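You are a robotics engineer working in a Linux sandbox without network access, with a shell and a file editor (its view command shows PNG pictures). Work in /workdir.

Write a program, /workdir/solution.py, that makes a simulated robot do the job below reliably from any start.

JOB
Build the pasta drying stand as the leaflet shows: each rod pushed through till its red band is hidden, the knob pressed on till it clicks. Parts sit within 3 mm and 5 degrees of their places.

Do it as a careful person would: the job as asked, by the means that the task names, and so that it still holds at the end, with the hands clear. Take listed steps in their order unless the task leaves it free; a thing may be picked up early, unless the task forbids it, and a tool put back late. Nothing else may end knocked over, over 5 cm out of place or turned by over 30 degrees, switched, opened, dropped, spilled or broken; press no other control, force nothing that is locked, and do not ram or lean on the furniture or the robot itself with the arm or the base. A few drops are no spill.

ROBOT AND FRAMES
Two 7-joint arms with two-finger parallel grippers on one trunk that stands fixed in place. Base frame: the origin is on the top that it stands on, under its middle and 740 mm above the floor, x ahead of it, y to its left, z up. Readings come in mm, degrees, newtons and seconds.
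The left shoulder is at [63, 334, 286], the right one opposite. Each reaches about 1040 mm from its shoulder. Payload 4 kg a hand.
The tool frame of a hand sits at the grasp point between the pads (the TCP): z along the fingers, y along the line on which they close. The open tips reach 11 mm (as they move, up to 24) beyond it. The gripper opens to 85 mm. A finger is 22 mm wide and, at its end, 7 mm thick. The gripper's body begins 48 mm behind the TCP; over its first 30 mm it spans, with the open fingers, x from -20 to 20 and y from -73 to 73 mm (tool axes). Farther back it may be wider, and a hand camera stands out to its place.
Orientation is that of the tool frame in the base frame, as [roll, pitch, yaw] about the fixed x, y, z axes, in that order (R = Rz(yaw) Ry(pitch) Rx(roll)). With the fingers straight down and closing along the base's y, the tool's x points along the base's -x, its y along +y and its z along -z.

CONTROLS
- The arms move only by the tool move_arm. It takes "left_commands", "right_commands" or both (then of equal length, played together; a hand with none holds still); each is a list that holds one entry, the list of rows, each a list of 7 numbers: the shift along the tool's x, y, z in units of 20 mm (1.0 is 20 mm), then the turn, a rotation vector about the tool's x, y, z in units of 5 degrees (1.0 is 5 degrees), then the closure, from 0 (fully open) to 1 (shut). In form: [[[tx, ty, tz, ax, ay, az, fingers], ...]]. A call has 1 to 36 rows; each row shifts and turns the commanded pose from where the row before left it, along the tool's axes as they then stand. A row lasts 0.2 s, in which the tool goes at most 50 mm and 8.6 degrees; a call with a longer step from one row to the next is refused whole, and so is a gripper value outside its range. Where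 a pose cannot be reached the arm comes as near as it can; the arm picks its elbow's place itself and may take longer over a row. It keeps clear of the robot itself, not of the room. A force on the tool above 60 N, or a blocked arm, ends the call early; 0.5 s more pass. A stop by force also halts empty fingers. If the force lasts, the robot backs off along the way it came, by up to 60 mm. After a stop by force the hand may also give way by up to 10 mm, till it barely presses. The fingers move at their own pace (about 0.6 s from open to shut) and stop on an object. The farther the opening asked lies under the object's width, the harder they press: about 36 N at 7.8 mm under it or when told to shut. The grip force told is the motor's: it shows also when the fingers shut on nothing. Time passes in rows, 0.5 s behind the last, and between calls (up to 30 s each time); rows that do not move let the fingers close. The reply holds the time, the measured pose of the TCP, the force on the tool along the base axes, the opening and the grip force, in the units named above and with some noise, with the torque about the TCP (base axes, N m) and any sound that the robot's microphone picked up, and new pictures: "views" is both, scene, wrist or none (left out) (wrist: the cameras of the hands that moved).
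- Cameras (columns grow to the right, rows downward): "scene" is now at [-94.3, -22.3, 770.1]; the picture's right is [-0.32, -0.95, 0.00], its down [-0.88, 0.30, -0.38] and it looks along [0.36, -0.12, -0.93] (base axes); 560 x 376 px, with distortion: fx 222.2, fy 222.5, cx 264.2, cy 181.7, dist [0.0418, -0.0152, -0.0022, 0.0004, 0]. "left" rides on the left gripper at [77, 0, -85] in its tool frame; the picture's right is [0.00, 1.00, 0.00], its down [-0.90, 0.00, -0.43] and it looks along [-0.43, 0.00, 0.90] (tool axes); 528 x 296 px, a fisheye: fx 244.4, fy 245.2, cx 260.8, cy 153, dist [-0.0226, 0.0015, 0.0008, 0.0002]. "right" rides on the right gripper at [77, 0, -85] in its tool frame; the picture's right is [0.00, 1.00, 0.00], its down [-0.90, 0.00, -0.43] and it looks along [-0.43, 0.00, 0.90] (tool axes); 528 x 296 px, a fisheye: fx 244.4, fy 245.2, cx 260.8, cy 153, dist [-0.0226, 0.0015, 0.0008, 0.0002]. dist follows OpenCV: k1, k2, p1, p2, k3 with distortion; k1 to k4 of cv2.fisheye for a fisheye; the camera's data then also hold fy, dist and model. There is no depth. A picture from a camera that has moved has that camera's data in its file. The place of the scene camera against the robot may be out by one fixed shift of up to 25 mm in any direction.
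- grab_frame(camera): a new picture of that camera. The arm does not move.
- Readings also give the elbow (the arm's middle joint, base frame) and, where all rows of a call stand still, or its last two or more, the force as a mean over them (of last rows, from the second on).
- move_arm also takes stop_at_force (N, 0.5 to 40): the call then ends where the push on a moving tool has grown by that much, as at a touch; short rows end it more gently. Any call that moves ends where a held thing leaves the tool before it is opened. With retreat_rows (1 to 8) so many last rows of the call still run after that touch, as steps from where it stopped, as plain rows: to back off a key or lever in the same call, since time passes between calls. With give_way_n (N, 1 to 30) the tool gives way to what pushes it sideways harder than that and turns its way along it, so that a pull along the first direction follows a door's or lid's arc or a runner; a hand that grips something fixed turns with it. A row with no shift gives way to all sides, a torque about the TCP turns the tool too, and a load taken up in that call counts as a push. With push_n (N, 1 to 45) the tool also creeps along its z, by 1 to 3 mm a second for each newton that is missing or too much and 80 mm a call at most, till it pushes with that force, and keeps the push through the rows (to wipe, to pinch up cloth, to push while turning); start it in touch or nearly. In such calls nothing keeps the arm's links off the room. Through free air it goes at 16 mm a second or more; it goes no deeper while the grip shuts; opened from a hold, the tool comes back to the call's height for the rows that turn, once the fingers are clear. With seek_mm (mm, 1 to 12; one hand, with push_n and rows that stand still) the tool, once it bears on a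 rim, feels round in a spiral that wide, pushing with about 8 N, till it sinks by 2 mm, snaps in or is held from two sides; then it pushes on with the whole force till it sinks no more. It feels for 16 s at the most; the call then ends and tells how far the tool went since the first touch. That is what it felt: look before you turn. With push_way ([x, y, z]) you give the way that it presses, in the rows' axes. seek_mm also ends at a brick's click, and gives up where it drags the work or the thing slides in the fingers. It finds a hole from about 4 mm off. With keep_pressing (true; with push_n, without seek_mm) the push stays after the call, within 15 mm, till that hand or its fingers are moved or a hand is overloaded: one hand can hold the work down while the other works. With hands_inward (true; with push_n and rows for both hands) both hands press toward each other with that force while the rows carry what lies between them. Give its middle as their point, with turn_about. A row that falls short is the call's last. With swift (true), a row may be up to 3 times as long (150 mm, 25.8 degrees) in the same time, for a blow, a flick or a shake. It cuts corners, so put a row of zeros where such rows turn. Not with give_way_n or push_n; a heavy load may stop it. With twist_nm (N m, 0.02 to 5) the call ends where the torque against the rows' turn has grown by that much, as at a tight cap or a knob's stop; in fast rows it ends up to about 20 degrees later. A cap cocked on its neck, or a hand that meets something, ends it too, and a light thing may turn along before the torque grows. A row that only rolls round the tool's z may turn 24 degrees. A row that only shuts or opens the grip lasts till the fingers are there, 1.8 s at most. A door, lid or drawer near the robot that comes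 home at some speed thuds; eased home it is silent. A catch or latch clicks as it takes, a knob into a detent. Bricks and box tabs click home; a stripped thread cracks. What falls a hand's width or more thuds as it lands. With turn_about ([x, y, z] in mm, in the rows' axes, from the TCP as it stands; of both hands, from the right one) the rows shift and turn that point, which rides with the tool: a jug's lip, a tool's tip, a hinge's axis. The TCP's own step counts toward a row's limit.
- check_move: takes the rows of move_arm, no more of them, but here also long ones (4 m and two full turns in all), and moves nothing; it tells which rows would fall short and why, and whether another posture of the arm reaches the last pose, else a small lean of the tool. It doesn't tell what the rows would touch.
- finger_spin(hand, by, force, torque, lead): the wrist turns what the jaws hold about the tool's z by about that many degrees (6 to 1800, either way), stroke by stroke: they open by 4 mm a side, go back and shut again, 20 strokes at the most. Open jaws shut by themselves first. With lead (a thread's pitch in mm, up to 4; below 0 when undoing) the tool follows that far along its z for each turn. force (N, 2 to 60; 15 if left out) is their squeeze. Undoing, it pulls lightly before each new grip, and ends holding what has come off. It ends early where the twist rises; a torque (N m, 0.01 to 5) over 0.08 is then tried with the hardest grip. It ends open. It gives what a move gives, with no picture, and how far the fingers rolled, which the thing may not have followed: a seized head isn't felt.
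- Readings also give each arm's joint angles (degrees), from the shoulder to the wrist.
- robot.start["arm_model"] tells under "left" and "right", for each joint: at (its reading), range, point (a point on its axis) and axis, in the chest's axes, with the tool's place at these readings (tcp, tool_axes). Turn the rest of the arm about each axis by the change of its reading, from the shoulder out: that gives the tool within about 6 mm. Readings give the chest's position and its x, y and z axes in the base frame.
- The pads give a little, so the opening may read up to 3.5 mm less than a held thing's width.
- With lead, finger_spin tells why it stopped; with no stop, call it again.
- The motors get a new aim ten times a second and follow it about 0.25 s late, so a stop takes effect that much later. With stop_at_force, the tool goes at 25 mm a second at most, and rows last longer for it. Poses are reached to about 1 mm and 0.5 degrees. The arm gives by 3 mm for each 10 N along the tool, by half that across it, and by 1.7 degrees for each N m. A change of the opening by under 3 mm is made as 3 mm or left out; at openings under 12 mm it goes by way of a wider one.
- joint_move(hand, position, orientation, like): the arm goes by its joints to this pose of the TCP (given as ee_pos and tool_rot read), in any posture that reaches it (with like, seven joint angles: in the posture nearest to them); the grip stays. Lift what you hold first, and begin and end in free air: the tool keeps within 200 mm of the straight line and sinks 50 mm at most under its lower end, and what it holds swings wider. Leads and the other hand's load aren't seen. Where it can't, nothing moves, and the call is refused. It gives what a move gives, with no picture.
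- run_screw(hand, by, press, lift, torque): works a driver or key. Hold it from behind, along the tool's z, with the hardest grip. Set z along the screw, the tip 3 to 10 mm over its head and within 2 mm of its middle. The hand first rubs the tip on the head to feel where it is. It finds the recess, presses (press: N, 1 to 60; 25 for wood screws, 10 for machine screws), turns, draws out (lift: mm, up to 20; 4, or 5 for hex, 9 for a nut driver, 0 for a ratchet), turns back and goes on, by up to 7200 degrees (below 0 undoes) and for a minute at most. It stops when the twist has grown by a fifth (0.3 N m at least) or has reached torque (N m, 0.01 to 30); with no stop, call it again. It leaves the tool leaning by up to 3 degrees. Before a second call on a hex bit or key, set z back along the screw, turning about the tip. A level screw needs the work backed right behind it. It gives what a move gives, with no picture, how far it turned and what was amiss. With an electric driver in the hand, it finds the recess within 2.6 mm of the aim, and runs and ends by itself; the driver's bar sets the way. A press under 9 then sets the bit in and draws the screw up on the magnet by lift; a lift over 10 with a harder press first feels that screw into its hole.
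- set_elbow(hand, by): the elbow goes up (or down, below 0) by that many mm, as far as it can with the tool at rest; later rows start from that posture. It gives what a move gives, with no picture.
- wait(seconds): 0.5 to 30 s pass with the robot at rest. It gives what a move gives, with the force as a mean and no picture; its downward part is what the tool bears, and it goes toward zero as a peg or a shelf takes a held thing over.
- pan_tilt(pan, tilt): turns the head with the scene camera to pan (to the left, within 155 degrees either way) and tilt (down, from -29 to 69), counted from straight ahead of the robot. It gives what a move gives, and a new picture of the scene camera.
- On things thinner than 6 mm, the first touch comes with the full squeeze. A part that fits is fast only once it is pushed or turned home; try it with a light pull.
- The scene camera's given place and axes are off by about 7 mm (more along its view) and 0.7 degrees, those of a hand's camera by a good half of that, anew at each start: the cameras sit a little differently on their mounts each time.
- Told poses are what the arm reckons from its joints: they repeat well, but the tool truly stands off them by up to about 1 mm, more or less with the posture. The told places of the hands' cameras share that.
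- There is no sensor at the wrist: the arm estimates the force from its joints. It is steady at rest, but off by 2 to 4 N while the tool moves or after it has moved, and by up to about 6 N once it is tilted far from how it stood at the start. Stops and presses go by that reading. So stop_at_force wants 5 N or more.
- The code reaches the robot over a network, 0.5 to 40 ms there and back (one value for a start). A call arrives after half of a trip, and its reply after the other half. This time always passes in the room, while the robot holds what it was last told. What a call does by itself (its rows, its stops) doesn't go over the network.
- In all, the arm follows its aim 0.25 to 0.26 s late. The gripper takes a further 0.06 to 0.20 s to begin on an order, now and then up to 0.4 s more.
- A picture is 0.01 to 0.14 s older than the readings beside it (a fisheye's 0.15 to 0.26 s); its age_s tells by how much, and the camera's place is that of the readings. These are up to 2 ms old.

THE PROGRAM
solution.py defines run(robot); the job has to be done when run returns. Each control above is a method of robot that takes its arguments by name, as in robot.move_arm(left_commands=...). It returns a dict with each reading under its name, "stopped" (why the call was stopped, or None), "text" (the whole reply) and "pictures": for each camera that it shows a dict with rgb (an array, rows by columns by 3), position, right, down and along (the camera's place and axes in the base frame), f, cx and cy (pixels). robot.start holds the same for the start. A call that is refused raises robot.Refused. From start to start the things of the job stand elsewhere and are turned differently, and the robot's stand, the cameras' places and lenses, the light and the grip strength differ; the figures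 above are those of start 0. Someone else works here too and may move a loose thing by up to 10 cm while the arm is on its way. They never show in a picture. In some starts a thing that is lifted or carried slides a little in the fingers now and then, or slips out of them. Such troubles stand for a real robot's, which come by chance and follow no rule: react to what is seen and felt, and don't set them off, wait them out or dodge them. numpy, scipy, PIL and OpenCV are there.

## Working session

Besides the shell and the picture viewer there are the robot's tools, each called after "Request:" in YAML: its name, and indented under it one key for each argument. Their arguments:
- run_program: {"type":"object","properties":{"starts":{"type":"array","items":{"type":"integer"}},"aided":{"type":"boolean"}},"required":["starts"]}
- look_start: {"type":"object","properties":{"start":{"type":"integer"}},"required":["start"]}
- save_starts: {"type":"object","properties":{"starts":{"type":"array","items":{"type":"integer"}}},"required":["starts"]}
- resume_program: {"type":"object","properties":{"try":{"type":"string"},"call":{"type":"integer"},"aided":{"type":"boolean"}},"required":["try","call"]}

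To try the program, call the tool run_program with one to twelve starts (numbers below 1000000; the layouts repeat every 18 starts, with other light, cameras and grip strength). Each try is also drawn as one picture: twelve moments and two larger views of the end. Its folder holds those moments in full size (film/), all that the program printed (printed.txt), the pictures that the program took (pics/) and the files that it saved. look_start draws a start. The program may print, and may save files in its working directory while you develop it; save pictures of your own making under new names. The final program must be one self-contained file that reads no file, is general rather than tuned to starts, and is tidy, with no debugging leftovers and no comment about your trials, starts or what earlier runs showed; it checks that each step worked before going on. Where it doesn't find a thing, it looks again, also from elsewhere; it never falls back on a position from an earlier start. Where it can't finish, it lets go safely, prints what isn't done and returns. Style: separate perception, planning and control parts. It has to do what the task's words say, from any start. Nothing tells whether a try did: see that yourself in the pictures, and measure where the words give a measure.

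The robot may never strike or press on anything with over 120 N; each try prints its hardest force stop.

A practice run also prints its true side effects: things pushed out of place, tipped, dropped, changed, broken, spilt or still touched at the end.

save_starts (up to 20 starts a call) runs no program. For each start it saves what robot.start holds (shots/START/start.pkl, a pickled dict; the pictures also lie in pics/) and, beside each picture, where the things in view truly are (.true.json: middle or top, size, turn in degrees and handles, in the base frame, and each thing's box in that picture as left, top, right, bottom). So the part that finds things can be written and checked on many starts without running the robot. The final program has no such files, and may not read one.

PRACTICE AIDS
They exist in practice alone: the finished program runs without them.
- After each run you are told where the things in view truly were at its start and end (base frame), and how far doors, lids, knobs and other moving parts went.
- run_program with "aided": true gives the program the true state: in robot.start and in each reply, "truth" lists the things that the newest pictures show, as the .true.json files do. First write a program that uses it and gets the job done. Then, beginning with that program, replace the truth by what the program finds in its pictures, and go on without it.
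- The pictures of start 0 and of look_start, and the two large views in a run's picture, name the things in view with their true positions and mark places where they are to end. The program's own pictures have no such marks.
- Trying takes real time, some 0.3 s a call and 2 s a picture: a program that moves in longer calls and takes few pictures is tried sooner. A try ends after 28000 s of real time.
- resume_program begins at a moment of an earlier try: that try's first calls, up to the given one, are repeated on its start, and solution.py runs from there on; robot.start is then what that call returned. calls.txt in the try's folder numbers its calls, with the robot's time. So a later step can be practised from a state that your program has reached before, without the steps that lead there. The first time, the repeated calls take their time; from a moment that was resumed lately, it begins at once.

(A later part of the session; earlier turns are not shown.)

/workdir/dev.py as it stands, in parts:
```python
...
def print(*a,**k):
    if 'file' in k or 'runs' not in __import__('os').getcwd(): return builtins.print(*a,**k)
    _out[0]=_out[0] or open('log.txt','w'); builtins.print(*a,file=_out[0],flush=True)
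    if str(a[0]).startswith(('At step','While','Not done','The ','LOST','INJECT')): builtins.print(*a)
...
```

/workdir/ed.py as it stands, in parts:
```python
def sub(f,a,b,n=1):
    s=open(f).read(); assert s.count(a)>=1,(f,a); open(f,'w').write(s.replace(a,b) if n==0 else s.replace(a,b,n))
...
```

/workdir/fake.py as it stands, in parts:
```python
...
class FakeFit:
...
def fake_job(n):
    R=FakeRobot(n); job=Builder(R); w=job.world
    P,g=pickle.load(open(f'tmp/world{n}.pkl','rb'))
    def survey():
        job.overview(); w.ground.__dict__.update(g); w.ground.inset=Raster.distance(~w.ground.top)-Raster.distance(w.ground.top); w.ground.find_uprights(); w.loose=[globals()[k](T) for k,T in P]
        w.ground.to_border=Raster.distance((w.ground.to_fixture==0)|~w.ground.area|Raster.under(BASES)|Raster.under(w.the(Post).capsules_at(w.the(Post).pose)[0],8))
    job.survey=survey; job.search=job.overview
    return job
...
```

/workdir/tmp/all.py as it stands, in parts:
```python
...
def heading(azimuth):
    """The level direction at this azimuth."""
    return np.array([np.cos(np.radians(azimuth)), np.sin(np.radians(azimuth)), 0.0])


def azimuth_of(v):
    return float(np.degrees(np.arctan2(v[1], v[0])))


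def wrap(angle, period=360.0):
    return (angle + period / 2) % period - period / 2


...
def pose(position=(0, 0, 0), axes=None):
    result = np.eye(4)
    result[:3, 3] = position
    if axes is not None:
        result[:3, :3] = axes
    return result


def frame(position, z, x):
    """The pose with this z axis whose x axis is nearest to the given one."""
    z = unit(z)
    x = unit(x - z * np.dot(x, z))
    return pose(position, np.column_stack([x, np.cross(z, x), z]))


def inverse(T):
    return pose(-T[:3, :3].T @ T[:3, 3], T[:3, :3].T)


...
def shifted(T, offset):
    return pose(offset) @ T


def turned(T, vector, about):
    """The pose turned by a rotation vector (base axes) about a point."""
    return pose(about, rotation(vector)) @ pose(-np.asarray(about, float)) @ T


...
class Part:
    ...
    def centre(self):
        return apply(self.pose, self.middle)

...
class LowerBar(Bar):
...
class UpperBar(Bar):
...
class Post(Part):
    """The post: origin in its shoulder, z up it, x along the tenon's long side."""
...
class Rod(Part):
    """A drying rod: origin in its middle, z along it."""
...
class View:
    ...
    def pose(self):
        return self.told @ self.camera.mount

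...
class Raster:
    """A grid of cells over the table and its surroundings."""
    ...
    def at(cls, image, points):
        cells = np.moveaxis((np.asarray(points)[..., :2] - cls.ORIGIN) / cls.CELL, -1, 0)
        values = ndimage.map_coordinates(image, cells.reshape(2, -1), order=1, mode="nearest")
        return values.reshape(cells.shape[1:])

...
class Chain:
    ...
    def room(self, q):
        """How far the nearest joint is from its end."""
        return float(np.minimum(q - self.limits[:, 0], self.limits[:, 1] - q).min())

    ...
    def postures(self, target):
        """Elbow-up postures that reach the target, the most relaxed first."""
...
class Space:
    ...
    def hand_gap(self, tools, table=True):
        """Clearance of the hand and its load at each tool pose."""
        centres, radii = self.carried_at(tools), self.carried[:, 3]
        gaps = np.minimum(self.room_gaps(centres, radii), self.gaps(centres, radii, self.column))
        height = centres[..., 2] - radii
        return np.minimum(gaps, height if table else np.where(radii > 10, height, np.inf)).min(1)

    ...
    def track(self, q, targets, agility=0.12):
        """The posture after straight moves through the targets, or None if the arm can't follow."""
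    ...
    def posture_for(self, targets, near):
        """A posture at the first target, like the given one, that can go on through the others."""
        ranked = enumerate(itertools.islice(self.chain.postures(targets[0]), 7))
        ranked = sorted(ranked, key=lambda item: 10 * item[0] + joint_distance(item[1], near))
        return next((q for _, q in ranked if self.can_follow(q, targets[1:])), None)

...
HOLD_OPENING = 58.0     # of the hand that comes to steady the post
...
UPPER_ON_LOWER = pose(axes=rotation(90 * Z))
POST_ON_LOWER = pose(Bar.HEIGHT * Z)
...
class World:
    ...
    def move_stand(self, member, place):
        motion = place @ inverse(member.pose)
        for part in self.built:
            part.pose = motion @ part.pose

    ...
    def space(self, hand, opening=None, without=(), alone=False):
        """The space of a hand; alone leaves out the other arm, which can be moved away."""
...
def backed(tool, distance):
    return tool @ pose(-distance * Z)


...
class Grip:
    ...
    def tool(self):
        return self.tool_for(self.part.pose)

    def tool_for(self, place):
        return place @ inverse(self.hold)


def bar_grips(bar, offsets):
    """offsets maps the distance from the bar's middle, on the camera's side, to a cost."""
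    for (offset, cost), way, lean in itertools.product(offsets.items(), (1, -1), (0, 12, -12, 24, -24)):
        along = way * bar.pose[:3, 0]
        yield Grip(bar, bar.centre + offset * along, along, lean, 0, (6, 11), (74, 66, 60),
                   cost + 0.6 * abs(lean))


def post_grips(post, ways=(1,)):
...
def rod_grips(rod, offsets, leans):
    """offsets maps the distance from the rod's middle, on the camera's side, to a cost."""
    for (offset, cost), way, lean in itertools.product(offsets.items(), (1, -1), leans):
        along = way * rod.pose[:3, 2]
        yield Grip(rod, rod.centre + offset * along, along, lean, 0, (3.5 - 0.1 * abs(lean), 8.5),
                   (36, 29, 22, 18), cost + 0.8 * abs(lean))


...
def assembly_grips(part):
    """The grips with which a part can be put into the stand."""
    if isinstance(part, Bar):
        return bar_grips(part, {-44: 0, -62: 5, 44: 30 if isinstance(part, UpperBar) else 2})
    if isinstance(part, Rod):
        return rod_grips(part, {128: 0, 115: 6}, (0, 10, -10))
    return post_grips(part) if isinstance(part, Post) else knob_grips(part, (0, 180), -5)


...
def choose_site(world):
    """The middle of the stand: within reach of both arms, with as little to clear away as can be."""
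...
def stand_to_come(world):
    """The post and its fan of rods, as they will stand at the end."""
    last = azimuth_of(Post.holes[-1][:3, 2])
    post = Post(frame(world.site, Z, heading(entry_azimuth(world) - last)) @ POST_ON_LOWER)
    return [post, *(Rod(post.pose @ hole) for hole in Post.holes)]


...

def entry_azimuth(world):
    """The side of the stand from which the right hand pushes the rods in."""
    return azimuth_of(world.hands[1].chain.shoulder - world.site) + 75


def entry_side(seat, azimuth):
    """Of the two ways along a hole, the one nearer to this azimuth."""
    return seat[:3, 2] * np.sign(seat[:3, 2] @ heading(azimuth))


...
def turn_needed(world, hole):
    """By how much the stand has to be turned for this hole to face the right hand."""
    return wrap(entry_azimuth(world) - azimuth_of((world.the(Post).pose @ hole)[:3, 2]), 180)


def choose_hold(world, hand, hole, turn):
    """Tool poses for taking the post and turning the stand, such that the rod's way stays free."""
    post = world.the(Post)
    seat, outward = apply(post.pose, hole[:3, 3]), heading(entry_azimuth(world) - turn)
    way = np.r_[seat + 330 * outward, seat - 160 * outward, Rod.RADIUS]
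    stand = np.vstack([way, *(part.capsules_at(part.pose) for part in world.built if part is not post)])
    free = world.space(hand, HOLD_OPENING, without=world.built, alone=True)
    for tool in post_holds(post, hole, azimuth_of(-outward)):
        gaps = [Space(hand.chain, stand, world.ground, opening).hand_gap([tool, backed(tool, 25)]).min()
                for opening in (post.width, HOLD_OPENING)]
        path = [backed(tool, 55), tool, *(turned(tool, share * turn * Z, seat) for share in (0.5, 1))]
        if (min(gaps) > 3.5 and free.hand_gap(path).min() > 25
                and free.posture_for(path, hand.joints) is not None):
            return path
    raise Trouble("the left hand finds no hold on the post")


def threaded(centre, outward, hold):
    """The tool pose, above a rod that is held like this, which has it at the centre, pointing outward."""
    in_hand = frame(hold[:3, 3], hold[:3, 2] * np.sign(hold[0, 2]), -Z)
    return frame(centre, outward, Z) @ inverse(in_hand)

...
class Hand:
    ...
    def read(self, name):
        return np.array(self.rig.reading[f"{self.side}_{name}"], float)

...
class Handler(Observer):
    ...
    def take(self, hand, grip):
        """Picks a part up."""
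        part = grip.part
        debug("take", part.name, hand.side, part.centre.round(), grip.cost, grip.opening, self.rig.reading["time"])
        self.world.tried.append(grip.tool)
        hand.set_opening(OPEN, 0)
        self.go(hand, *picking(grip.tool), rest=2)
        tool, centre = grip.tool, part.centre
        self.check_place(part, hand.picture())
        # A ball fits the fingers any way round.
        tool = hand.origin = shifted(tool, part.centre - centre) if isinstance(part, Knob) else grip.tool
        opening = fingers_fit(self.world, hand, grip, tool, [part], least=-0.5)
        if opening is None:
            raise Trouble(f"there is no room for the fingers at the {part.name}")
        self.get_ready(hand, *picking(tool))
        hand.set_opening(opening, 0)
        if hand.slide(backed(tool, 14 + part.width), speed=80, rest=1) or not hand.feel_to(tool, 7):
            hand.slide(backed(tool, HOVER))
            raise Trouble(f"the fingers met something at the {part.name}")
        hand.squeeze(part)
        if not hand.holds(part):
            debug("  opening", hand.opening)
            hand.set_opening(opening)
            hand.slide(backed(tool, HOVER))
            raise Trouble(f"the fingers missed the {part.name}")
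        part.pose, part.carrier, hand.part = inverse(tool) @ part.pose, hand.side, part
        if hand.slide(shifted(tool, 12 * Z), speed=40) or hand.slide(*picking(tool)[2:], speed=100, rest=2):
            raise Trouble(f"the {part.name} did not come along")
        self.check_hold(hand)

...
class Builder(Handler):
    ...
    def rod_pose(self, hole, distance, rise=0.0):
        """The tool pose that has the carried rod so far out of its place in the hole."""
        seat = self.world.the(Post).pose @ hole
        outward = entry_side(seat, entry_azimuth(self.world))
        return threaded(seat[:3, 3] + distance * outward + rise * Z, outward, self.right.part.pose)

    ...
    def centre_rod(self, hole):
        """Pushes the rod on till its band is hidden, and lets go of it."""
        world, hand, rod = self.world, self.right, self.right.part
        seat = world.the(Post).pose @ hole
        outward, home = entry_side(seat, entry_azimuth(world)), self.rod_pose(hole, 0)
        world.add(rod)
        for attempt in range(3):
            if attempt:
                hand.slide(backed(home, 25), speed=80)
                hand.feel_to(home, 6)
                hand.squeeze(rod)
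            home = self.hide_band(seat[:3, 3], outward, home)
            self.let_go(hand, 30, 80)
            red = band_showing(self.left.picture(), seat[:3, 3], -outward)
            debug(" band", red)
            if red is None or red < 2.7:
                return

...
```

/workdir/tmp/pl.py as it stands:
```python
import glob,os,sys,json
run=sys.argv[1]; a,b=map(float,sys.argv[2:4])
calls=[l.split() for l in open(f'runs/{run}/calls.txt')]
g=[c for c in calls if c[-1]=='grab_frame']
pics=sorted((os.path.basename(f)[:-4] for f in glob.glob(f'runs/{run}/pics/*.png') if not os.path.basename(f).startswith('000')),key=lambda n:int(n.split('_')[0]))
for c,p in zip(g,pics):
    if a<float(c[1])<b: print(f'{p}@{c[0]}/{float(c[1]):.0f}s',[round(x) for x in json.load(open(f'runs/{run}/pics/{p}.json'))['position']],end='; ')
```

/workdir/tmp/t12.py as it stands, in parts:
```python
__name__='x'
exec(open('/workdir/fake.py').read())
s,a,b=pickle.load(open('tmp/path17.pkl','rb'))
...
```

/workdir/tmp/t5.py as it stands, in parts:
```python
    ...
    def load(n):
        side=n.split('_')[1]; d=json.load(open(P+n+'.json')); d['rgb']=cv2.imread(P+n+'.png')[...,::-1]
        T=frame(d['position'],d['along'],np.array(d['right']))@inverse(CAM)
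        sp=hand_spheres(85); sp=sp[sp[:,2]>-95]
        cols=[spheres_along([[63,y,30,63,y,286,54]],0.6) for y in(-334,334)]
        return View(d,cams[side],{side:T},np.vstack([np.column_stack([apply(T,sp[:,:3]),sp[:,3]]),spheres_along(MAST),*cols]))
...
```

```bash
cd /workdir && grep -n -E "^(found|take|check|site|aside|At step|== TROUBLE)" runs/061_start273/log.txt | cut -c1-330; cat src/c3_find.py | sed -n 1,175p
```

```text
1:found [('lower', 222, -182, 15, 0.77), ('upper', 271, 70, 15, 0.84), ('post', 319, 161, 26, 0.82), ('rod', 325, -426, 18, 0.97), ('rod', 325, -455, 18, 0.97), ('rod', 325, -513, 16, 0.96), ('rod', 325, -658, 19, 0.94), ('rod', 325, -484, 18, 0.94), ('rod', 325, -629, 17, 0.94), ('rod', 325, -542, 16, 0.94), ('rod', 325, -599, 
2:site [249. -81.   0.]
3:take lower foot bar left [ 222. -182.   15.] 0.0 74 23.2
4:check lower foot bar [0.62 0.53 0.  ] 77/86 28/28
12:check lower foot bar [ 0.13  0.57 -0.  ] 73/86 28/28
14:take upper foot bar right [271.  70.  15.] 0.0 74 81.6
15:check upper foot bar [-2.08 -0.4   0.  ] 76/92 28/28
22:take post left [319. 161.  26.] 0.0 62 116.0
23:check post [1.49 1.49 0.56] 94/105 19/30 56/56
37:aside rod [ 324. -366.    6.]
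38:take rod right [ 325. -426.   18.] 3.0 18 174.3
44:check rod [-0.42 -0.25  0.33] 80/80 14/14 10/10
50:check rod [-0.2   5.8   0.26] 80/80 14/14 10/10
51:aside rod [ 312. -258.    6.]
52:take rod right [ 325. -455.   18.] 3.0 18 215.4
53:check rod [-0.63 -0.42  0.46] 80/80 14/14 10/10
59:check rod [-0.08 -0.07  0.36] 80/80 14/14 10/10
60:aside rod [ 276. -738.    6.]
61:take rod right [ 325. -513.   16.] 3.0 18 236.8
62:check rod [-0.13 -0.3   1.22] 80/80 14/14 10/10
68:check rod [-0.07 -0.33  0.18] 80/80 14/14 10/10
69:aside rod [ 276. -786.    6.]
70:take rod right [ 325. -484.   18.] 3.0 36 258.6
71:check rod [-0.48 -0.02  0.24] 80/80 14/14 10/10
77:check rod [-0.93 -6.25 -0.05] 80/80 14/14 10/10
81:take rod right [ 312. -258.    6.] 12.74 36 308.2
82:check rod [-1.83 -0.25 -0.72] 66/67 7/7 10/10
107:take rod right [ 324. -360.    6.] 18.22 36 381.5
108:check rod [-1.85  0.42 -0.56] 65/65 7/7 10/10
128:take rod right [ 325. -542.   16.] 27.31 18 439.4
129:check rod [ 3.41  0.28 -0.13] 64/65 6/7 8/10
130:At step 6: there is no room for the fingers at the rod.
131:== TROUBLE 1 at 444.8
133:found [('rod', 275, -792, 8, 0.96), ('rod', 325, -629, 16, 0.94), ('rod', 325, -600, 18, 0.94), ('rod', 325, -658, 18, 0.93), ('rod', 276, -738, 8, 0.93), ('rod', 325, -542, 19, 0.88), ('rod', 325, -570, 16, 0.87), ('knob', 363, -293, 17, 0.97)]
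137:take rod right [ 275. -792.    8.] 36.03 36 501.2
138:check rod [-1.21  0.57 -1.06] 67/67 4/7 10/10
161:take rod right [ 325. -542.   19.] 27.33 18 574.0
162:check rod [ 0.12  0.56 -0.17] 64/65 0/7 7/10
180:take rod right [ 276. -738.    8.] 36.79 36 633.0
181:check rod [-1.4   1.13 -1.08] 66/67 7/7 10/10
199:take rod right [ 325. -570.   16.] 28.99 18 691.9
200:check rod [3.36 0.07 0.07] 63/63 7/7 8/10
201:At step 9: there is no room for the fingers at the rod.
202:== TROUBLE 2 at 697.2
204:found [('rod', 325, -629, 16, 0.95), ('rod', 325, -658, 18, 0.94), ('rod', 325, -599, 18, 0.94), ('rod', 325, -570, 18, 0.84), ('knob', 363, -293, 17, 0.97)]
209:take rod right [ 325. -599.   18.] 30.75 18 757.0
210:check rod [ 1.45  0.7  -0.42] 65/65 3/7 8/10
232:take rod right [ 325. -570.   18.] 29.02 18 831.5
233:check rod [ 2.74 -0.21 -1.09] 65/65 7/7 7/10
252:take rod right [ 325. -629.   16.] 32.54 18 892.1
253:check rod [0.63 1.71 0.5 ] 64/65 7/7 7/10
272:take rod right [ 325. -658.   18.] 42.28 18 953.3
273:check rod [ 0.55  0.34 -0.12] 50/50 7/7 6/10
302:take knob right [ 363. -293.   17.] 1.5 60 1007.8
307:check knob [-0.3   0.44  0.08] 44/44


# =============================================================================
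# Perception: finding things on the table
# =============================================================================

BASES = [(62, y, 0, 62, y, 0, 52) for y in (-333, 333)] + [(-10, 0, 0, 20, 0, 0, 60)]


class Raster:
    """A grid of cells over the table and its surroundings."""

    CELL = 3.0
    ORIGIN = np.array([-240.0, -990.0])
    SHAPE = (300, 610)
    places = ORIGIN + CELL * np.moveaxis(np.indices(SHAPE), 0, -1)

    @classmethod
    def at(cls, image, points):
        cells = np.moveaxis((np.asarray(points)[..., :2] - cls.ORIGIN) / cls.CELL, -1, 0)
        values = ndimage.map_coordinates(image, cells.reshape(2, -1), order=1, mode="nearest")
        return values.reshape(cells.shape[1:])

    @classmethod
    def distance(cls, mask):
        """How far each cell is from the mask."""
        if not mask.any():
            return np.full(cls.SHAPE, 1e3, np.float32)
        return cls.CELL * cv2.distanceTransform(np.uint8(~mask), cv2.DIST_L2, 5)

    @classmethod
    def grown(cls, mask, by):
        return cls.distance(mask) <= by if by > 0 else cls.distance(~mask) > -by

    @classmethod
    def under(cls, capsules, margin=0.0):
        """The cells under these capsules."""
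        mask = np.zeros(cls.SHAPE, np.uint8)
        for capsule in np.reshape(capsules, (-1, 7)):
            ends = [np.round((capsule[i:i + 2] - cls.ORIGIN) / cls.CELL)[::-1].astype(int)
                    for i in (0, 3)]
            cv2.line(mask, *ends, 1, max(1, round(2 * (capsule[6] + margin) / cls.CELL)))
        return mask > 0


def from_above(view, height):
    """Pixels of the raster's cells at this height, and how well the view shows each."""
    points = np.insert(Raster.places, 2, height, axis=-1)
    pixels, rays = view.project(points), view.eye - points
    steepness = rays[..., 2] / np.linalg.norm(rays, axis=-1)
    return pixels, view.sample(view.clear, pixels) * (steepness > 0.42) * steepness ** 8


def mosaic(views, material, height):
    """A material's map at this height, from the steepest views; and which cells were seen."""
    total, weight = np.zeros((2, *Raster.SHAPE))
    for view in views:
        pixels, quality = from_above(view, height)
        total += quality * view.sample(getattr(view, material), pixels)
        weight += quality
    return np.float32(total / (weight + 1e-9)), weight > 0


class Ground:
    """The table: where it is, what is bare, and where something bulky stands."""

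    def __init__(self, views=()):
        self.to_upright = Raster.distance(Raster.places[..., 0] < 80)
        self.to_fixture = np.zeros(Raster.SHAPE, np.float32)
        self.inset = np.zeros(Raster.SHAPE, np.float32)     # from the table's edge; below 0 beyond it
        if views:
            self.find_table(views)

    def find_table(self, views):
        self.bare = np.zeros(Raster.SHAPE, bool)
        for view in views:
            pixels, quality = from_above(view, 4.0)
            self.bare |= (quality > 0) & (view.sample(view.table, pixels) > 0.6)
        wide = Raster.grown(Raster.grown(self.bare, -8), 8)
        labels, _ = ndimage.label(Raster.grown(wide, 30))
        wide &= labels == np.bincount(labels[wide]).argmax()
        hull = cv2.convexHull(np.argwhere(wide)[:, ::-1].astype(np.int32))
        self.top = cv2.fillConvexPoly(np.zeros(Raster.SHAPE, np.uint8), hull, 1) > 0
        self.inset = Raster.distance(~self.top) - Raster.distance(self.top)
        self.bulky = Raster.grown(Raster.grown(~self.bare, -75), 75)
        self.area = self.top & ~self.bulky
        self.find_uprights()

    def find_uprights(self):
        """Takes all that is bulky for tall; but the hand may stand out a little over the table's sides."""
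        ahead = Raster.places[..., 0]
        overhang = Raster.grown(self.top, 55) & ~self.top & (ahead > 80)
        upright = self.bulky & (ahead < ahead[self.top].max() - 60) & ~overhang & ~Raster.under(BASES, 45)
        self.to_upright = Raster.distance(Raster.grown(Raster.grown(upright, -30), 30))

    def find_fixtures(self, views, parts):
        """Marks the brown rack and cradle, which the parts hide in places."""
        brown = (mosaic(views, "brown", 15.0)[0] > 0.5) & Raster.grown(self.area, -9)
        brown &= ~Raster.under(BASES, 15)
        for part in parts:
            brown &= ~Raster.under(part.capsules_at(part.pose), 1 if isinstance(part, (Rod, Post)) else 9)
        brown = ndimage.binary_opening(brown, np.ones((2, 2)))
        labels, count = ndimage.label(Raster.grown(brown, 24))
        fixtures = np.zeros(Raster.SHAPE, np.uint8)
        for label in range(1, count + 1):
            cells = np.argwhere(brown & (labels == label))
            if len(cells) >= 10:
                cv2.fillConvexPoly(fixtures, cv2.convexHull(np.int32(cells[:, ::-1])), 1)
        self.to_fixture = Raster.distance(fixtures > 0)
        cradle = [part.capsules_at(part.pose)[0] for part in parts if isinstance(part, Post)]
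        self.to_border = Raster.distance((fixtures > 0) | ~self.area | Raster.under(BASES)
                                         | Raster.under(cradle, 8))

    def gaps(self, centres, radii):
        """How far spheres are from the fixtures and from anything upright."""
        return np.minimum(*(np.hypot(Raster.at(beside, centres), np.maximum(centres[..., 2] - top, 0))
                            for beside, top in ((self.to_fixture, 26), (self.to_upright, 285)))) - radii


def template_peaks(image, ground, length, width, count):
    """Centres and azimuths of the places that look most like a strip of this size."""
    half = int((length / 2 + 15) / Raster.CELL)
    offsets = Raster.CELL * (np.moveaxis(np.indices((2 * half + 1,) * 2), 0, -1) - half)
    azimuths = np.arange(0, 180, 3)
    scores = []
    for azimuth in azimuths:
        along, across = (np.abs(offsets @ heading(azimuth + turn)[:2]) for turn in (0, 90))
        body = (along < length / 2 - 3) & (across < width / 2 - 2)
        flank = (along < length / 2) & (np.abs(across - width / 2 - 7) < 4)
        tip = (np.abs(along - length / 2 - 9) < 5) & (across < width / 2)
        kernel = body / body.sum() - 0.5 * flank / flank.sum() - 0.2 * tip / tip.sum()
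        scores.append(cv2.filter2D(image, -1, np.float32(kernel), borderType=cv2.BORDER_CONSTANT))
    best, turns = np.max(scores, axis=0) * ground.area, azimuths[np.argmax(scores, axis=0)]
    for _ in range(count):
        for cell in peaks_of(best, 0.4, 0, 1):
            centre, run = np.r_[Raster.places[cell], 0], heading(turns[cell]) * length / 2
            best[Raster.under([[*centre - run, *centre + run, 28]])] = 0
            yield Raster.places[cell], turns[cell]


def peaks_of(scores, least, spacing, count):
    scores = scores.copy()
    for _ in range(count):
        cell = np.unravel_index(scores.argmax(), scores.shape)
        if scores[cell] < least:
            return
        yield cell
        scores[np.linalg.norm(Raster.places - Raster.places[cell], axis=-1) < spacing] = 0


def looks(views, material, points):
    """A material's mean over sets of points (the last axis but one) in the views that show them."""
    total = weight = 0
    for view in views:
        pixels = view.project(points)
        seen = view.sample(view.clear, pixels) * (200 / np.linalg.norm(points - view.eye, axis=-1)) ** 4
        image = view.rgb[..., 1].copy() if material == "light" else getattr(view, material)
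        total, weight = total + (seen * view.sample(image, pixels)).sum(-1), weight + seen.sum(-1)
    return total / (weight + 1e-6)


def best_views(views, point, count=3):
    """The nearest views that show this point."""
    showing = [view for view in views if view.sample(view.clear, view.project(point[None]))[0] > 0.5
               and view.eye[2] - point[2] > 0.4 * np.linalg.norm(view.eye - point)]
    return sorted(showing, key=lambda view: np.linalg.norm(view.eye - point))[:count]


def best_guess(guesses, slack, views, kinds, least, reach=7.0, among=()):
    """The guess whose outline fits best, after its fit, or None."""
    rated = []
    for part in guesses:
        near = best_views(views, part.centre)
        if near:
            fit = Fit({part: slack}, near, reach, among=among)
```

```bash
cd /workdir && cat > tmp/t13.py <<'EOF'
import sys; exec(open('/workdir/dev.py').read())
for name,y in (('trouble1',-542),('trouble2',-570)):
    job=pickle.load(open(f'/workdir/runs/061_start273/{name}.pkl','rb')); w=job.world
    rod=min((p for p in w.loose if isinstance(p,Rod)),key=lambda p:abs(p.centre[1]-y))
    print(name,rod.centre,rod.pose[:3,2], w.tried[-1][:3,3])
    fx=w.ground.to_fixture
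    for x in range(190,480,6): print(x,round(float(Raster.at(fx,np.array([[x,y]]))[0]),1),end=' | ')
    print()
    for g in rod_grips(rod,{115:0,122:0,128:0,134:0,140:0},(0,)):
        tools=[backed(g.tool,b) for b in (0,12,30,55)]
        print(g.tool[:3,3], w.space(job.right,18,[rod],alone=True).hand_gap(tools,table=False).min().round(1), next(job.right.chain.postures(g.tool),None) is not None)
EOF
OMP_NUM_THREADS=1 python3 tmp/t13.py; python3 tmp/pl.py 061_start273 438 446
```

```text
trouble1 [ 328.2  -541.56   15.74] [ 1.   -0.    0.01] [ 196.79 -541.89   30.69]
190 20.0 | 196 14.0 | 202 8.0 | 208 2.0 | 214 0.0 | 220 0.0 | 226 0.0 | 232 0.0 | 238 4.0 | 244 10.0 | 250 16.0 | 256 22.0 | 262 28.0 | 268 34.0 | 274 40.0 | 280 46.0 | 286 52.0 | 292 58.0 | 298 64.0 | 304 70.0 | 310 76.0 | 316 82.0 | 322 83.0 | 328 77.0 | 334 71.0 | 340 65.0 | 346 59.0 | 352 53.0 | 358 47.0 | 364 41.0 | 370 35.0 | 376 29.0 | 382 23.0 | 388 17.0 | 394 11.0 | 400 5.0 | 406 0.0 | 412 0.0 | 418 0.0 | 424 0.0 | 430 0.0 | 436 0.0 | 442 0.0 | 448 0.0 | 454 0.0 | 460 0.0 | 466 0.0 | 472 4.0 | 478 9.5 | 
[ 443.2  -541.74   32.22] -5.2 True
[ 213.21 -541.38   30.38] -5.5 True
[ 450.2  -541.75   32.28] -5.2 True
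[ 206.21 -541.37   30.32] -5.5 True
[ 456.2  -541.76   32.33] -5.1 True
[ 200.21 -541.36   30.28] -1.2 True
[ 462.2  -541.77   32.37] -5.1 True
[ 194.21 -541.35   30.23] 2.0 True
[ 468.2  -541.77   32.42] -5.0 True
[ 188.21 -541.34   30.18] 2.0 True
trouble2 [ 327.9  -569.89   15.98] [1.   0.   0.01] [ 196.54 -569.93   31.24]
190 20.0 | 196 14.0 | 202 8.0 | 208 2.0 | 214 0.0 | 220 0.0 | 226 0.0 | 232 0.0 | 238 4.0 | 244 10.0 | 250 16.0 | 256 22.0 | 262 28.0 | 268 34.0 | 274 40.0 | 280 46.0 | 286 52.0 | 292 58.0 | 298 64.0 | 304 70.0 | 310 76.0 | 316 82.0 | 322 83.0 | 328 77.0 | 334 71.0 | 340 65.0 | 346 59.0 | 352 53.0 | 358 47.0 | 364 41.0 | 370 35.0 | 376 29.0 | 382 23.0 | 388 17.0 | 394 11.0 | 400 5.0 | 406 0.0 | 412 0.0 | 418 0.0 | 424 0.0 | 430 0.0 | 436 0.0 | 442 0.0 | 448 0.0 | 454 0.0 | 460 0.0 | 466 0.0 | 472 0.0 | 478 1.0 | 
[ 442.89 -569.74   32.16] -5.3 True
[ 212.9  -570.03   30.92] -5.5 True
[ 449.89 -569.73   32.2 ] -5.2 True
[ 205.9  -570.04   30.88] -5.4 True
[ 455.89 -569.72   32.23] -5.2 True
[ 199.9  -570.05   30.85] -0.9 True
[ 461.89 -569.72   32.26] -5.2 True
[ 193.9  -570.06   30.81] 4.2 True
[ 467.89 -569.71   32.3 ] -5.1 True
[ 187.9  -570.07   30.78] 4.2 True
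286_left@252/439s [132, -67, 237]; 288_right@254/445s [119, -544, 205]; 
```

```bash
cd /workdir && cat mont.py | head -20; python3 - <<'EOF'
from PIL import Image
import glob
fs=sorted(glob.glob('runs/061_start273/pics/*_right.png'))
print(fs[:5])
ims=[Image.open(f) for f in (fs[1],fs[3],'runs/061_start273/pics/288_right.png')]
W=Image.new('RGB',(1056,592))
for i,m in enumerate(ims): W.paste(m,((i%2)*528,(i//2)*296))
W.save('tmp/v273.png')
EOF
```

```text
import sys,cv2,numpy as np
out,cols,scale=sys.argv[1],int(sys.argv[2]),float(sys.argv[3])
ims=[]
for f in sys.argv[4:]:
    im=cv2.imread(f); im=cv2.resize(im,None,fx=scale,fy=scale,interpolation=cv2.INTER_CUBIC)
    cv2.putText(im,f.split('/')[-1][:-4],(3,14),0,0.5,(0,255,255),1); ims.append(im)
h=max(i.shape[0] for i in ims); w=max(i.shape[1] for i in ims)
ims=[np.pad(i,((0,h-i.shape[0]),(0,w-i.shape[1]),(0,0))) for i in ims]
while len(ims)%cols: ims.append(np.zeros_like(ims[0]))
cv2.imwrite(out,np.vstack([np.hstack(ims[i:i+cols]) for i in range(0,len(ims),cols)]))
['runs/061_start273/pics/000_right.png', 'runs/061_start273/pics/010_right.png', 'runs/061_start273/pics/012_right.png', 'runs/061_start273/pics/015_right.png', 'runs/061_start273/pics/042_right.png']
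```

View /workdir/tmp/v273.png

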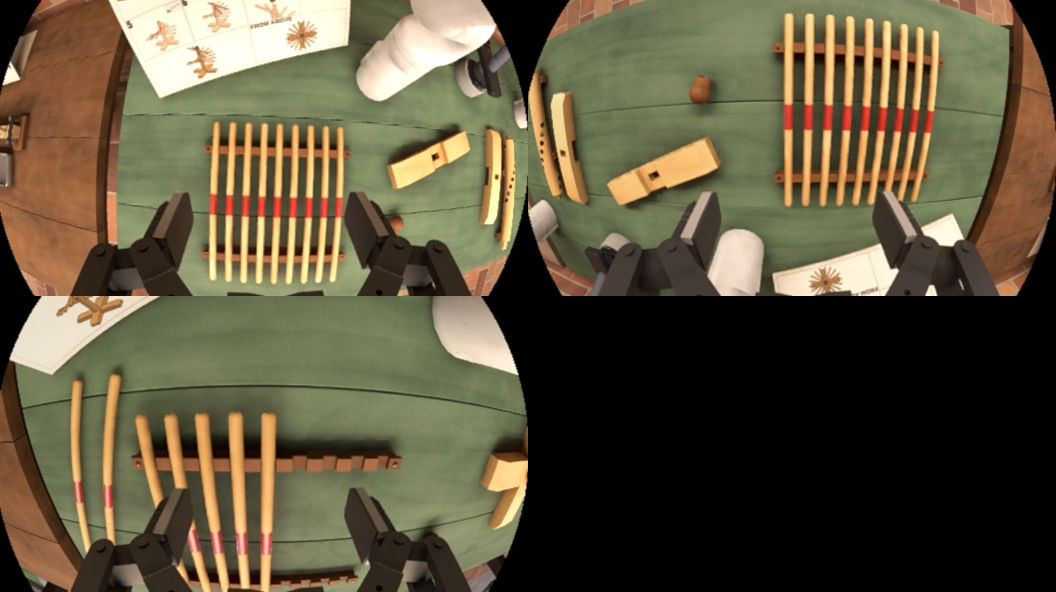

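```bash
cd /workdir && cat fake.py | cut -c1-220
```

```text
# kinematic stand-in for the robot: tests planning and control flow, with perfect perception
src=open('/workdir/dev.py').read(); exec(src)
VERB=False
class Refused(Exception): pass
class FakeRobot:
    Refused=Refused
    def __init__(s,n):
        s.start=pickle.load(open(f'shots/{n}/start.pkl','rb')); s.r={k:v for k,v in s.start.items() if k!='pictures'}
        s.ch={k:Chain(s.start,k) for k in ('left','right')}; s.q={k:np.array(s.start[k+'_joint angles'],float) for k in s.ch}
        s.T={k:s.ch[k].forward(s.q[k])[0] for k in s.ch}; s.w={k:85. for k in s.ch}; s.t=0; s.calls=0; s.pics=0; s.swings=0; s.job=None; s.low=[]
        s.start=s.reply()
    def reply(s,stopped=None):
        r=dict(s.r); s.calls+=1
        for k in s.ch:
            r[k+'_ee_pos']=s.T[k][:3,3]; r[k+'_tool_rot']=roll_pitch_yaw(s.T[k][:3,:3]); r[k+'_joint angles']=s.q[k]; r[k+'_gripper_width']=s.w[k]
        r['stopped']=stopped; r['text']=''; r['time']=round(s.t,1); return r
    def move_arm(s,**k):
        side='left' if 'left_commands' in k else 'right'; stopped=None
        for row in k[side+'_commands'][0]:
            assert np.linalg.norm(row[:3])<=2.5 and np.linalg.norm(row[3:6])<=1.72,row
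            T=s.T[side]@pose(np.array(row[:3])*20,rotation(np.array(row[3:6])*5)); q=s.ch[side].follow(s.q[side],T)
            if q is None or s.ch[side].room(q)<0: stopped='short'; break
            s.T[side],s.q[side]=T,q; s.t+=0.2; s.w[side]=85*(1-row[6])
        s.t+=0.5; r=s.reply(stopped)
        if k.get('stop_at_force',0)>20: r['text']='heard: snap'
        return r
    def joint_move(s,hand,position,orientation,like):
        T=pose(position,Rotation.from_euler('xyz',orientation,degrees=True).as_matrix()); q=s.ch[hand].follow(np.array(like),T)
        s.t+=np.abs(q-s.q[hand]).max()/20+0.5; s.T[hand],s.q[hand]=T,q; s.swings+=1; return s.reply()
class FakeFit:
    def __init__(s,slack,views,*a,**k): s.parts=list(slack); s.support={p:np.full((5,2),20.) for p in slack}
    def share(s,*a): return 0.9
def fake_picture(h):
    h.rig.robot.pics+=1; return types.SimpleNamespace(eye=(h.pose@CAMERA)[:3,3],tools={x.side:x.pose for x in h.rig.hands},camera=h.camera)
Fit=FakeFit; Hand.picture=fake_picture; Hand.holds=lambda s,p: True
lengthwise_shift=lambda *a:0.0; try_pivots=lambda *a:None; band_showing=lambda *a:None; best_views=lambda v,*a:v
def _sq(s,p): s.set_opening(p.width,4)
Hand.squeeze=_sq
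debug_step=lambda j:None
def debug_trouble(j):
    if VERB: traceback.print_exc()
_debug=debug
def debug(*a):
    if VERB or a[0] in ('site','aside') or a[0]=='take' and (a[1]!='rod' or a[4]>8): _debug('  ',*a)
def fake_job(n):
    R=FakeRobot(n); job=Builder(R); w=job.world
    P,g=pickle.load(open(f'tmp/world{n}.pkl','rb'))
    def survey():
        job.overview(); w.ground.__dict__.update(g); w.ground.inset=Raster.distance(~w.ground.top)-Raster.distance(w.ground.top); w.ground.find_uprights(); w.loose=[globals()[k](T) for k,T in P]
        w.ground.to_border=Raster.distance((w.ground.to_fixture==0)|~w.ground.area|Raster.under(BASES)|Raster.under(w.the(Post).capsules_at(w.the(Post).pose)[0],8))
    job.survey=survey; job.search=job.overview
    return job
if __name__=='__main__':
  VERB='-v' in sys.argv
  for n in [int(a) for a in sys.argv[1:] if a!='-v']:
    job=fake_job(n); t0=time.time(); print('LAYOUT',n); job.build(); job.finish(); R=job.rig.robot
    print('  time',round(R.t),'calls',R.calls,'pics',R.pics,'swings',R.swings,'cpu',round(time.time()-t0))
```

```bash
cd /workdir && cat > tmp/t14.py <<'EOF'
_s=open('/workdir/fake.py').read(); exec(_s[:_s.index("if __name__=='__main__':")])
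ANG=[75]
def entry_azimuth(world,*a): return azimuth_of(world.hands[1].chain.shoulder - world.site) + ANG[0]
for n in map(int,sys.argv[1:]):
    job=fake_job(n); w=job.world; job.survey(); w.site=choose_site(w)
    print('L',n,'site',w.site[:2],'edge',Raster.places[...,0][w.ground.top].max(),'dR',round(np.linalg.norm(w.site[:2]-job.right.chain.shoulder[:2])),'dL',round(np.linalg.norm(w.site[:2]-job.left.chain.shoulder[:2])))
    w.loose=[]
    for k in (0,4,8):
        row=[]
        for ang in (75,65,55,45):
            ANG[0]=ang; hole=Post.holes[k]
            post=Post(frame(w.site,Z,heading(entry_azimuth(w)+20-azimuth_of(hole[:3,2])))@POST_ON_LOWER)
            low=frame(w.site,Z,post.pose[:3,0])
            w.built=[LowerBar(low),UpperBar(low@UPPER_ON_LOWER),post,*[Rod(post.pose@h) for h in Post.holes[:k]]]
            try:
                path=choose_hold(w,job.left,hole,-20)
                sp=w.space(job.left,HOLD_OPENING,without=w.built,alone=True); q=sp.posture_for(path,job.left.joints); q2=sp.track(q,path[1:])
                aside=wrap(azimuth_of(-path[3][:3,2])-entry_azimuth(w)-180)
                L=f'{aside:+.0f}/{min(job.left.chain.room(q),job.left.chain.room(q2)):.0f}'
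            except Trouble: L='--'
            w.move_stand(post,turned(post.pose,-20*Z,post.centre))
            seat=post.pose@hole; out=entry_side(seat,entry_azimuth(w))
            g=next(rod_grips(Rod(frame((300,-500,6),X,Z)),{128:0},(0,)))
            way=[threaded(seat[:3,3]+d*out+r*Z,out,g.hold) for d,r in ((215,42),(200,0),(-8,0),(0,80))]
            sp=w.space(job.right,20,alone=True); q=sp.posture_for(way,job.right.joints)
            R='--' if q is None else f'{min(job.right.chain.room(x) for x in (q,sp.track(q,way[1:3]))):.0f}'
            row.append(f'{ang}: L{L} R{R} in{Raster.at(w.ground.inset,way[0][None,:3,3])[0]:.0f}')
        print('   h',k,' | '.join(row))
EOF
export OMP_NUM_THREADS=1; (python3 tmp/t14.py 0 1 2 3 4 5 6 7 8 > tmp/a.txt 2>&1 & python3 tmp/t14.py 9 10 11 12 13 14 15 16 17 > tmp/b.txt 2>&1; wait); cat tmp/a.txt tmp/b.txt
```

```text
L 0 site [ 366. -165.] edge 531.0 dR 348 dL 582
   h 0 75: L+45/29 R26 in89 | 65: L+45/24 R23 in148 | 55: L+45/22 R19 in208 | 45: L+45/9 R18 in266
   h 4 75: L+45/34 R35 in89 | 65: L+45/31 R32 in148 | 55: L+45/29 R30 in208 | 45: L+45/29 R28 in266
   h 8 75: L+45/40 R28 in89 | 65: L+45/35 R30 in148 | 55: L+45/34 R31 in208 | 45: L+45/34 R30 in266
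L 1 site [240.   6.] edge 483.0 dR 381 dL 371
   h 0 75: L+45/22 R32 in-7 | 65: L+45/15 R29 in40 | 55: L-45/4 R26 in91 | 45: L-45/5 R23 in147
   h 4 75: L+45/25 R41 in-7 | 65: L+45/23 R38 in40 | 55: L+45/18 R35 in91 | 45: L+45/12 R32 in147
   h 8 75: L+45/17 R28 in-7 | 65: L+45/23 R30 in40 | 55: L+45/20 R31 in91 | 45: L+36/11 R31 in147
L 2 site [309. -96.] edge 531.0 dR 342 dL 493
   h 0 75: L+45/24 R26 in63 | 65: L+45/17 R23 in118 | 55: L+45/12 R20 in176 | 45: L+45/8 R17 in236
   h 4 75: L+45/30 R35 in63 | 65: L+45/24 R32 in118 | 55: L+45/19 R29 in176 | 45: L+45/17 R27 in236
   h 8 75: L+45/34 R29 in63 | 65: L+45/30 R31 in118 | 55: L+45/25 R31 in176 | 45: L+45/21 R31 in236
L 3 site [243. -81.] edge 531.0 dR 309 dL 450
   h 0 75: L+45/30 R21 in77 | 65: L+45/25 R18 in126 | 55: L+45/18 R15 in181 | 45: L-45/16 R13 in239
   h 4 75: L+45/27 R31 in77 | 65: L+45/28 R28 in126 | 55: L+45/27 R25 in181 | 45: L+45/22 R23 in239
   h 8 75: L+45/20 R30 in77 | 65: L+45/28 R31 in126 | 55: L+45/27 R31 in181 | 45: L+36/20 R31 in239
L 4 site [282. -90.] edge 435.0 dR 327 dL 475
   h 0 75: L+45/26 R24 in-30 | 65: L+45/19 R21 in26 | 55: L+45/12 R18 in83 | 45: L+45/7 R15 in143
   h 4 75: L+45/32 R33 in-30 | 65: L+45/25 R30 in26 | 55: L+45/19 R28 in83 | 45: L+45/15 R25 in143
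   h 8 75: L+45/28 R29 in-30 | 65: L+45/31 R31 in26 | 55: L+45/25 R31 in83 | 45: L+45/21 R31 in143
L 5 site [306. -18.] edge 483.0 dR 398 dL 426
   h 0 75: L+45/16 R34 in-28 | 65: L+45/9 R30 in26 | 55: L+45/3 R27 in81 | 45: L+45/5 R24 in140
   h 4 75: L+45/23 R40 in-28 | 65: L+45/17 R39 in26 | 55: L+45/11 R35 in81 | 45: L+45/7 R34 in140
   h 8 75: L+45/29 R26 in-28 | 65: L+45/23 R29 in26 | 55: L+45/18 R31 in81 | 45: L+45/14 R31 in140
L 6 site [282. -90.] edge 435.0 dR 327 dL 475
   h 0 75: L+45/26 R24 in-30 | 65: L+45/19 R21 in26 | 55: L+45/12 R18 in83 | 45: L+45/7 R15 in143
   h 4 75: L+45/32 R33 in-30 | 65: L+45/25 R30 in26 | 55: L+45/19 R28 in83 | 45: L+45/15 R25 in143
   h 8 75: L+45/28 R30 in-30 | 65: L+45/31 R31 in26 | 55: L+45/25 R31 in83 | 45: L+45/21 R31 in143
L 7 site [ 279. -120.] edge 435.0 dR 303 dL 501
   h 0 75: L+45/29 R21 in-9 | 65: L+45/22 R18 in49 | 55: L+45/15 R15 in107 | 45: L+45/11 R12 in167
   h 4 75: L+45/35 R30 in-9 | 65: L+45/28 R27 in49 | 55: L+45/22 R25 in107 | 45: L+45/18 R22 in167
   h 8 75: L+45/30 R30 in-9 | 65: L+45/34 R31 in49 | 55: L+45/29 R31 in107 | 45: L+45/25 R31 in167
L 8 site [ 330. -201.] edge 480.0 dR 300 dL 596
   h 0 75: L+45/32 R20 in90 | 65: L+45/27 R17 in150 | 55: L+45/25 R14 in209 | 45: L+45/15 R11 in267
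   h 4 75: L+45/38 R30 in90 | 65: L+45/33 R27 in150 | 55: L+45/32 R24 in209 | 45: L+45/31 R22 in267
   h 8 75: L+45/43 R30 in90 | 65: L+45/38 R31 in150 | 55: L+45/37 R31 in209 | 45: L+45/36 R31 in267
L 9 site [294. -21.] edge 483.0 dR 388 dL 422
   h 0 75: L+45/18 R33 in-24 | 65: L+45/11 R30 in29 | 55: L+45/4 R27 in84 | 45: L+45/4 R23 in142
   h 4 75: L+45/24 R40 in-24 | 65: L+45/18 R39 in29 | 55: L+45/12 R36 in84 | 45: L+45/7 R33 in142
   h 8 75: L+45/27 R27 in-24 | 65: L+45/24 R30 in29 | 55: L+45/19 R31 in84 | 45: L+45/15 R31 in142
L 10 site [279. -90.] edge 435.0 dR 325 dL 474
   h 0 75: L+45/26 R24 in-29 | 65: L+45/19 R20 in27 | 55: L+45/13 R17 in84 | 45: L+45/7 R15 in144
   h 4 75: L+45/32 R33 in-29 | 65: L+45/25 R30 in27 | 55: L+45/19 R27 in84 | 45: L+45/15 R25 in144
   h 8 75: L+45/28 R30 in-29 | 65: L+45/31 R31 in27 | 55: L+45/25 R31 in84 | 45: L+45/21 R31 in144
L 11 site [282. -99.] edge 435.0 dR 320 dL 483
   h 0 75: L+45/27 R23 in-24 | 65: L+45/20 R20 in32 | 55: L+45/13 R17 in90 | 45: L+45/8 R14 in149
   h 4 75: L+45/33 R32 in-24 | 65: L+45/26 R29 in32 | 55: L+45/20 R27 in90 | 45: L+45/17 R24 in149
   h 8 75: L+45/29 R30 in-24 | 65: L+45/27 R31 in32 | 55: L+45/27 R31 in90 | 45: L+45/23 R31 in149
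L 12 site [279. -84.] edge 432.0 dR 330 dL 468
   h 0 75: L+45/26 R24 in-35 | 65: L+45/18 R21 in20 | 55: L+45/12 R18 in77 | 45: L+45/7 R15 in136
   h 4 75: L+45/32 R34 in-35 | 65: L+45/25 R31 in20 | 55: L+45/19 R28 in77 | 45: L+45/14 R25 in136
   h 8 75: L+45/27 R29 in-35 | 65: L+45/31 R31 in20 | 55: L+45/25 R32 in77 | 45: L+45/20 R31 in136
L 13 site [294.  18.] edge 480.0 dR 420 dL 390
   h 0 75: L+45/13 R38 in-39 | 65: L+45/7 R34 in12 | 55: L+45/5 R30 in66 | 45: L-45/17 R24 in123
   h 4 75: L+45/21 R39 in-39 | 65: L+45/15 R42 in12 | 55: L+45/10 R39 in66 | 45: L+45/5 R36 in123
   h 8 75: L+45/26 R25 in-39 | 65: L+45/21 R28 in12 | 55: L+45/17 R30 in66 | 45: L+45/12 R31 in123
L 14 site [ 282. -192.] edge 435.0 dR 261 dL 567
   h 0 75: L+45/34 R15 in56 | 65: L+45/27 R12 in115 | 55: L+45/22 R9 in175 | 45: L+45/20 R7 in234
   h 4 75: L+45/39 R25 in56 | 65: L+45/33 R23 in115 | 55: L+45/28 R20 in175 | 45: L+45/27 R18 in234
   h 8 75: L+45/38 R31 in56 | 65: L+45/38 R31 in115 | 55: L+45/34 R31 in175 | 45: L+45/33 R30 in234
L 15 site [ 312. -159.] edge 480.0 dR 305 dL 550
   h 0 75: L+45/29 R20 in58 | 65: L+45/23 R16 in116 | 55: L+45/19 R13 in176 | 45: L+45/16 R12 in236
   h 4 75: L+45/35 R29 in58 | 65: L+45/29 R26 in116 | 55: L+45/26 R25 in176 | 45: L+45/24 R21 in236
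   h 8 75: L+45/40 R29 in58 | 65: L+45/35 R31 in116 | 55: L+45/31 R30 in176 | 45: L+45/30 R30 in236
L 16 site [ 279. -102.] edge 435.0 dR 316 dL 484
   h 0 75: L+45/27 R22 in-24 | 65: L+45/20 R19 in32 | 55: L+45/14 R16 in90 | 45: L+45/9 R14 in149
   h 4 75: L+45/33 R32 in-24 | 65: L+45/27 R29 in32 | 55: L+45/20 R26 in90 | 45: L+45/17 R24 in149
   h 8 75: L+45/28 R30 in-24 | 65: L+45/26 R31 in32 | 55: L+45/28 R31 in90 | 45: L+45/24 R31 in149
L 17 site [240. -24.] edge 432.0 dR 355 dL 397
   h 0 75: L+45/25 R28 in-49 | 65: L+45/19 R25 in-2 | 55: L-45/5 R22 in53 | 45: L-45/8 R19 in109
   h 4 75: L+45/25 R37 in-49 | 65: L+45/23 R34 in-2 | 55: L+45/21 R31 in53 | 45: L+45/17 R29 in109
   h 8 75: L+45/18 R29 in-49 | 65: L+45/24 R31 in-2 | 55: L+45/22 R31 in53 | 45: L+36/13 R31 in109
```

```bash
cd /workdir && grep -n "entry_azimuth" src/*.py && cat > tmp/e1.py <<'EOF'
from ed import *
sub(P, '''def entry_azimuth(world):
    """The side of the stand from which the right hand pushes the rods in."""
    return azimuth_of(world.hands[1].chain.shoulder - world.site) + 75
''', '''def entry_azimuth(world, hole):
    """The side of the stand from which the right hand pushes a rod into this hole.

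    The higher the hole, the farther the rod keeps from the table's front edge, lest it fall over it.
    """
    heights = Post.holes[0][2, 3], Post.holes[-1][2, 3]
    return azimuth_of(world.hands[1].chain.shoulder - world.site) + np.interp(hole[2, 3], heights, (71, 51))
''')
sub(P, '''    last = azimuth_of(Post.holes[-1][:3, 2])
    post = Post(frame(world.site, Z, heading(entry_azimuth(world) - last)) @ POST_ON_LOWER)
''', '''    last = Post.holes[-1]
    facing = heading(entry_azimuth(world, last) - azimuth_of(last[:3, 2]))
    post = Post(frame(world.site, Z, facing) @ POST_ON_LOWER)
''')
sub(P, "wrap(entry_azimuth(world) - azimuth_of", "wrap(entry_azimuth(world, hole) - azimuth_of")
sub(P, "heading(entry_azimuth(world) - turn)", "heading(entry_azimuth(world, hole) - turn)")
sub(P, "{128: 0, 115: 6}", "{128: 0, 138: 3, 115: 6}")
sub(J, "entry_side(seat, entry_azimuth(self.world))", "entry_side(seat, entry_azimuth(self.world, hole))")
sub(J, "entry_side(seat, entry_azimuth(world)), self", "entry_side(seat, entry_azimuth(world, hole)), self")
sub(J, '''        # A ball fits the fingers any way round.
        tool = hand.origin = shifted(tool, part.centre - centre) if isinstance(part, Knob) else grip.tool
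''', '''        tool = hand.origin = grip.tool_after(tool, part.centre - centre)
''')
sub(P, '''    def tool_for(self, place):
        return place @ inverse(self.hold)
''', '''    def tool_for(self, place):
        return place @ inverse(self.hold)

    def tool_after(self, planned, shift):
        """The tool pose that replaces the planned one, once the part is seen to lie off by this shift."""
        if isinstance(self.part, Knob):     # a ball fits the fingers any way round
            return shifted(planned, shift)
        if isinstance(self.part, Rod):      # and a rod anywhere along it; the planned spot is clear of the rack
            axis = self.part.pose[:3, 2]
            return shifted(self.tool, -np.clip(shift @ axis, -6, 6) * axis)
        return self.tool
''')
EOF
PYTHONPATH=. python3 tmp/e1.py && python3 mk.py x && grep -n "entry_azimuth" src/*.py | cut -c1-150; grep -n "Post.holes\b\|holes =" src/b_parts.py
```

```text
src/f_plan.py:392:    post = Post(frame(world.site, Z, heading(entry_azimuth(world) - last)) @ POST_ON_LOWER)
src/f_plan.py:476:def entry_azimuth(world):
src/f_plan.py:500:    return wrap(entry_azimuth(world) - azimuth_of((world.the(Post).pose @ hole)[:3, 2]), 180)
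src/f_plan.py:506:    seat, outward = apply(post.pose, hole[:3, 3]), heading(entry_azimuth(world) - turn)
src/h_job.py:508:        outward = entry_side(seat, entry_azimuth(self.world))
src/h_job.py:581:        outward, home = entry_side(seat, entry_azimuth(world)), self.rod_pose(hole, 0)
2848 lines; long: []
src/f_plan.py:401:    facing = heading(entry_azimuth(world, last) - azimuth_of(last[:3, 2]))
src/f_plan.py:486:def entry_azimuth(world, hole):
src/f_plan.py:514:    return wrap(entry_azimuth(world, hole) - azimuth_of((world.the(Post).pose @ hole)[:3, 2]), 180)
src/f_plan.py:520:    seat, outward = apply(post.pose, hole[:3, 3]), heading(entry_azimuth(world, hole) - turn)
src/h_job.py:507:        outward = entry_side(seat, entry_azimuth(self.world, hole))
src/h_job.py:580:        outward, home = entry_side(seat, entry_azimuth(world, hole)), self.rod_pose(hole, 0)
158:    holes = [frame((121.3 + 20 * i) * Z, heading(20 * i), Z) for i in range(9)]
208:    middle = Post.holes[4][:3, 3]
212:        for hole, way in itertools.product(Post.holes, (-1, 1)):
```

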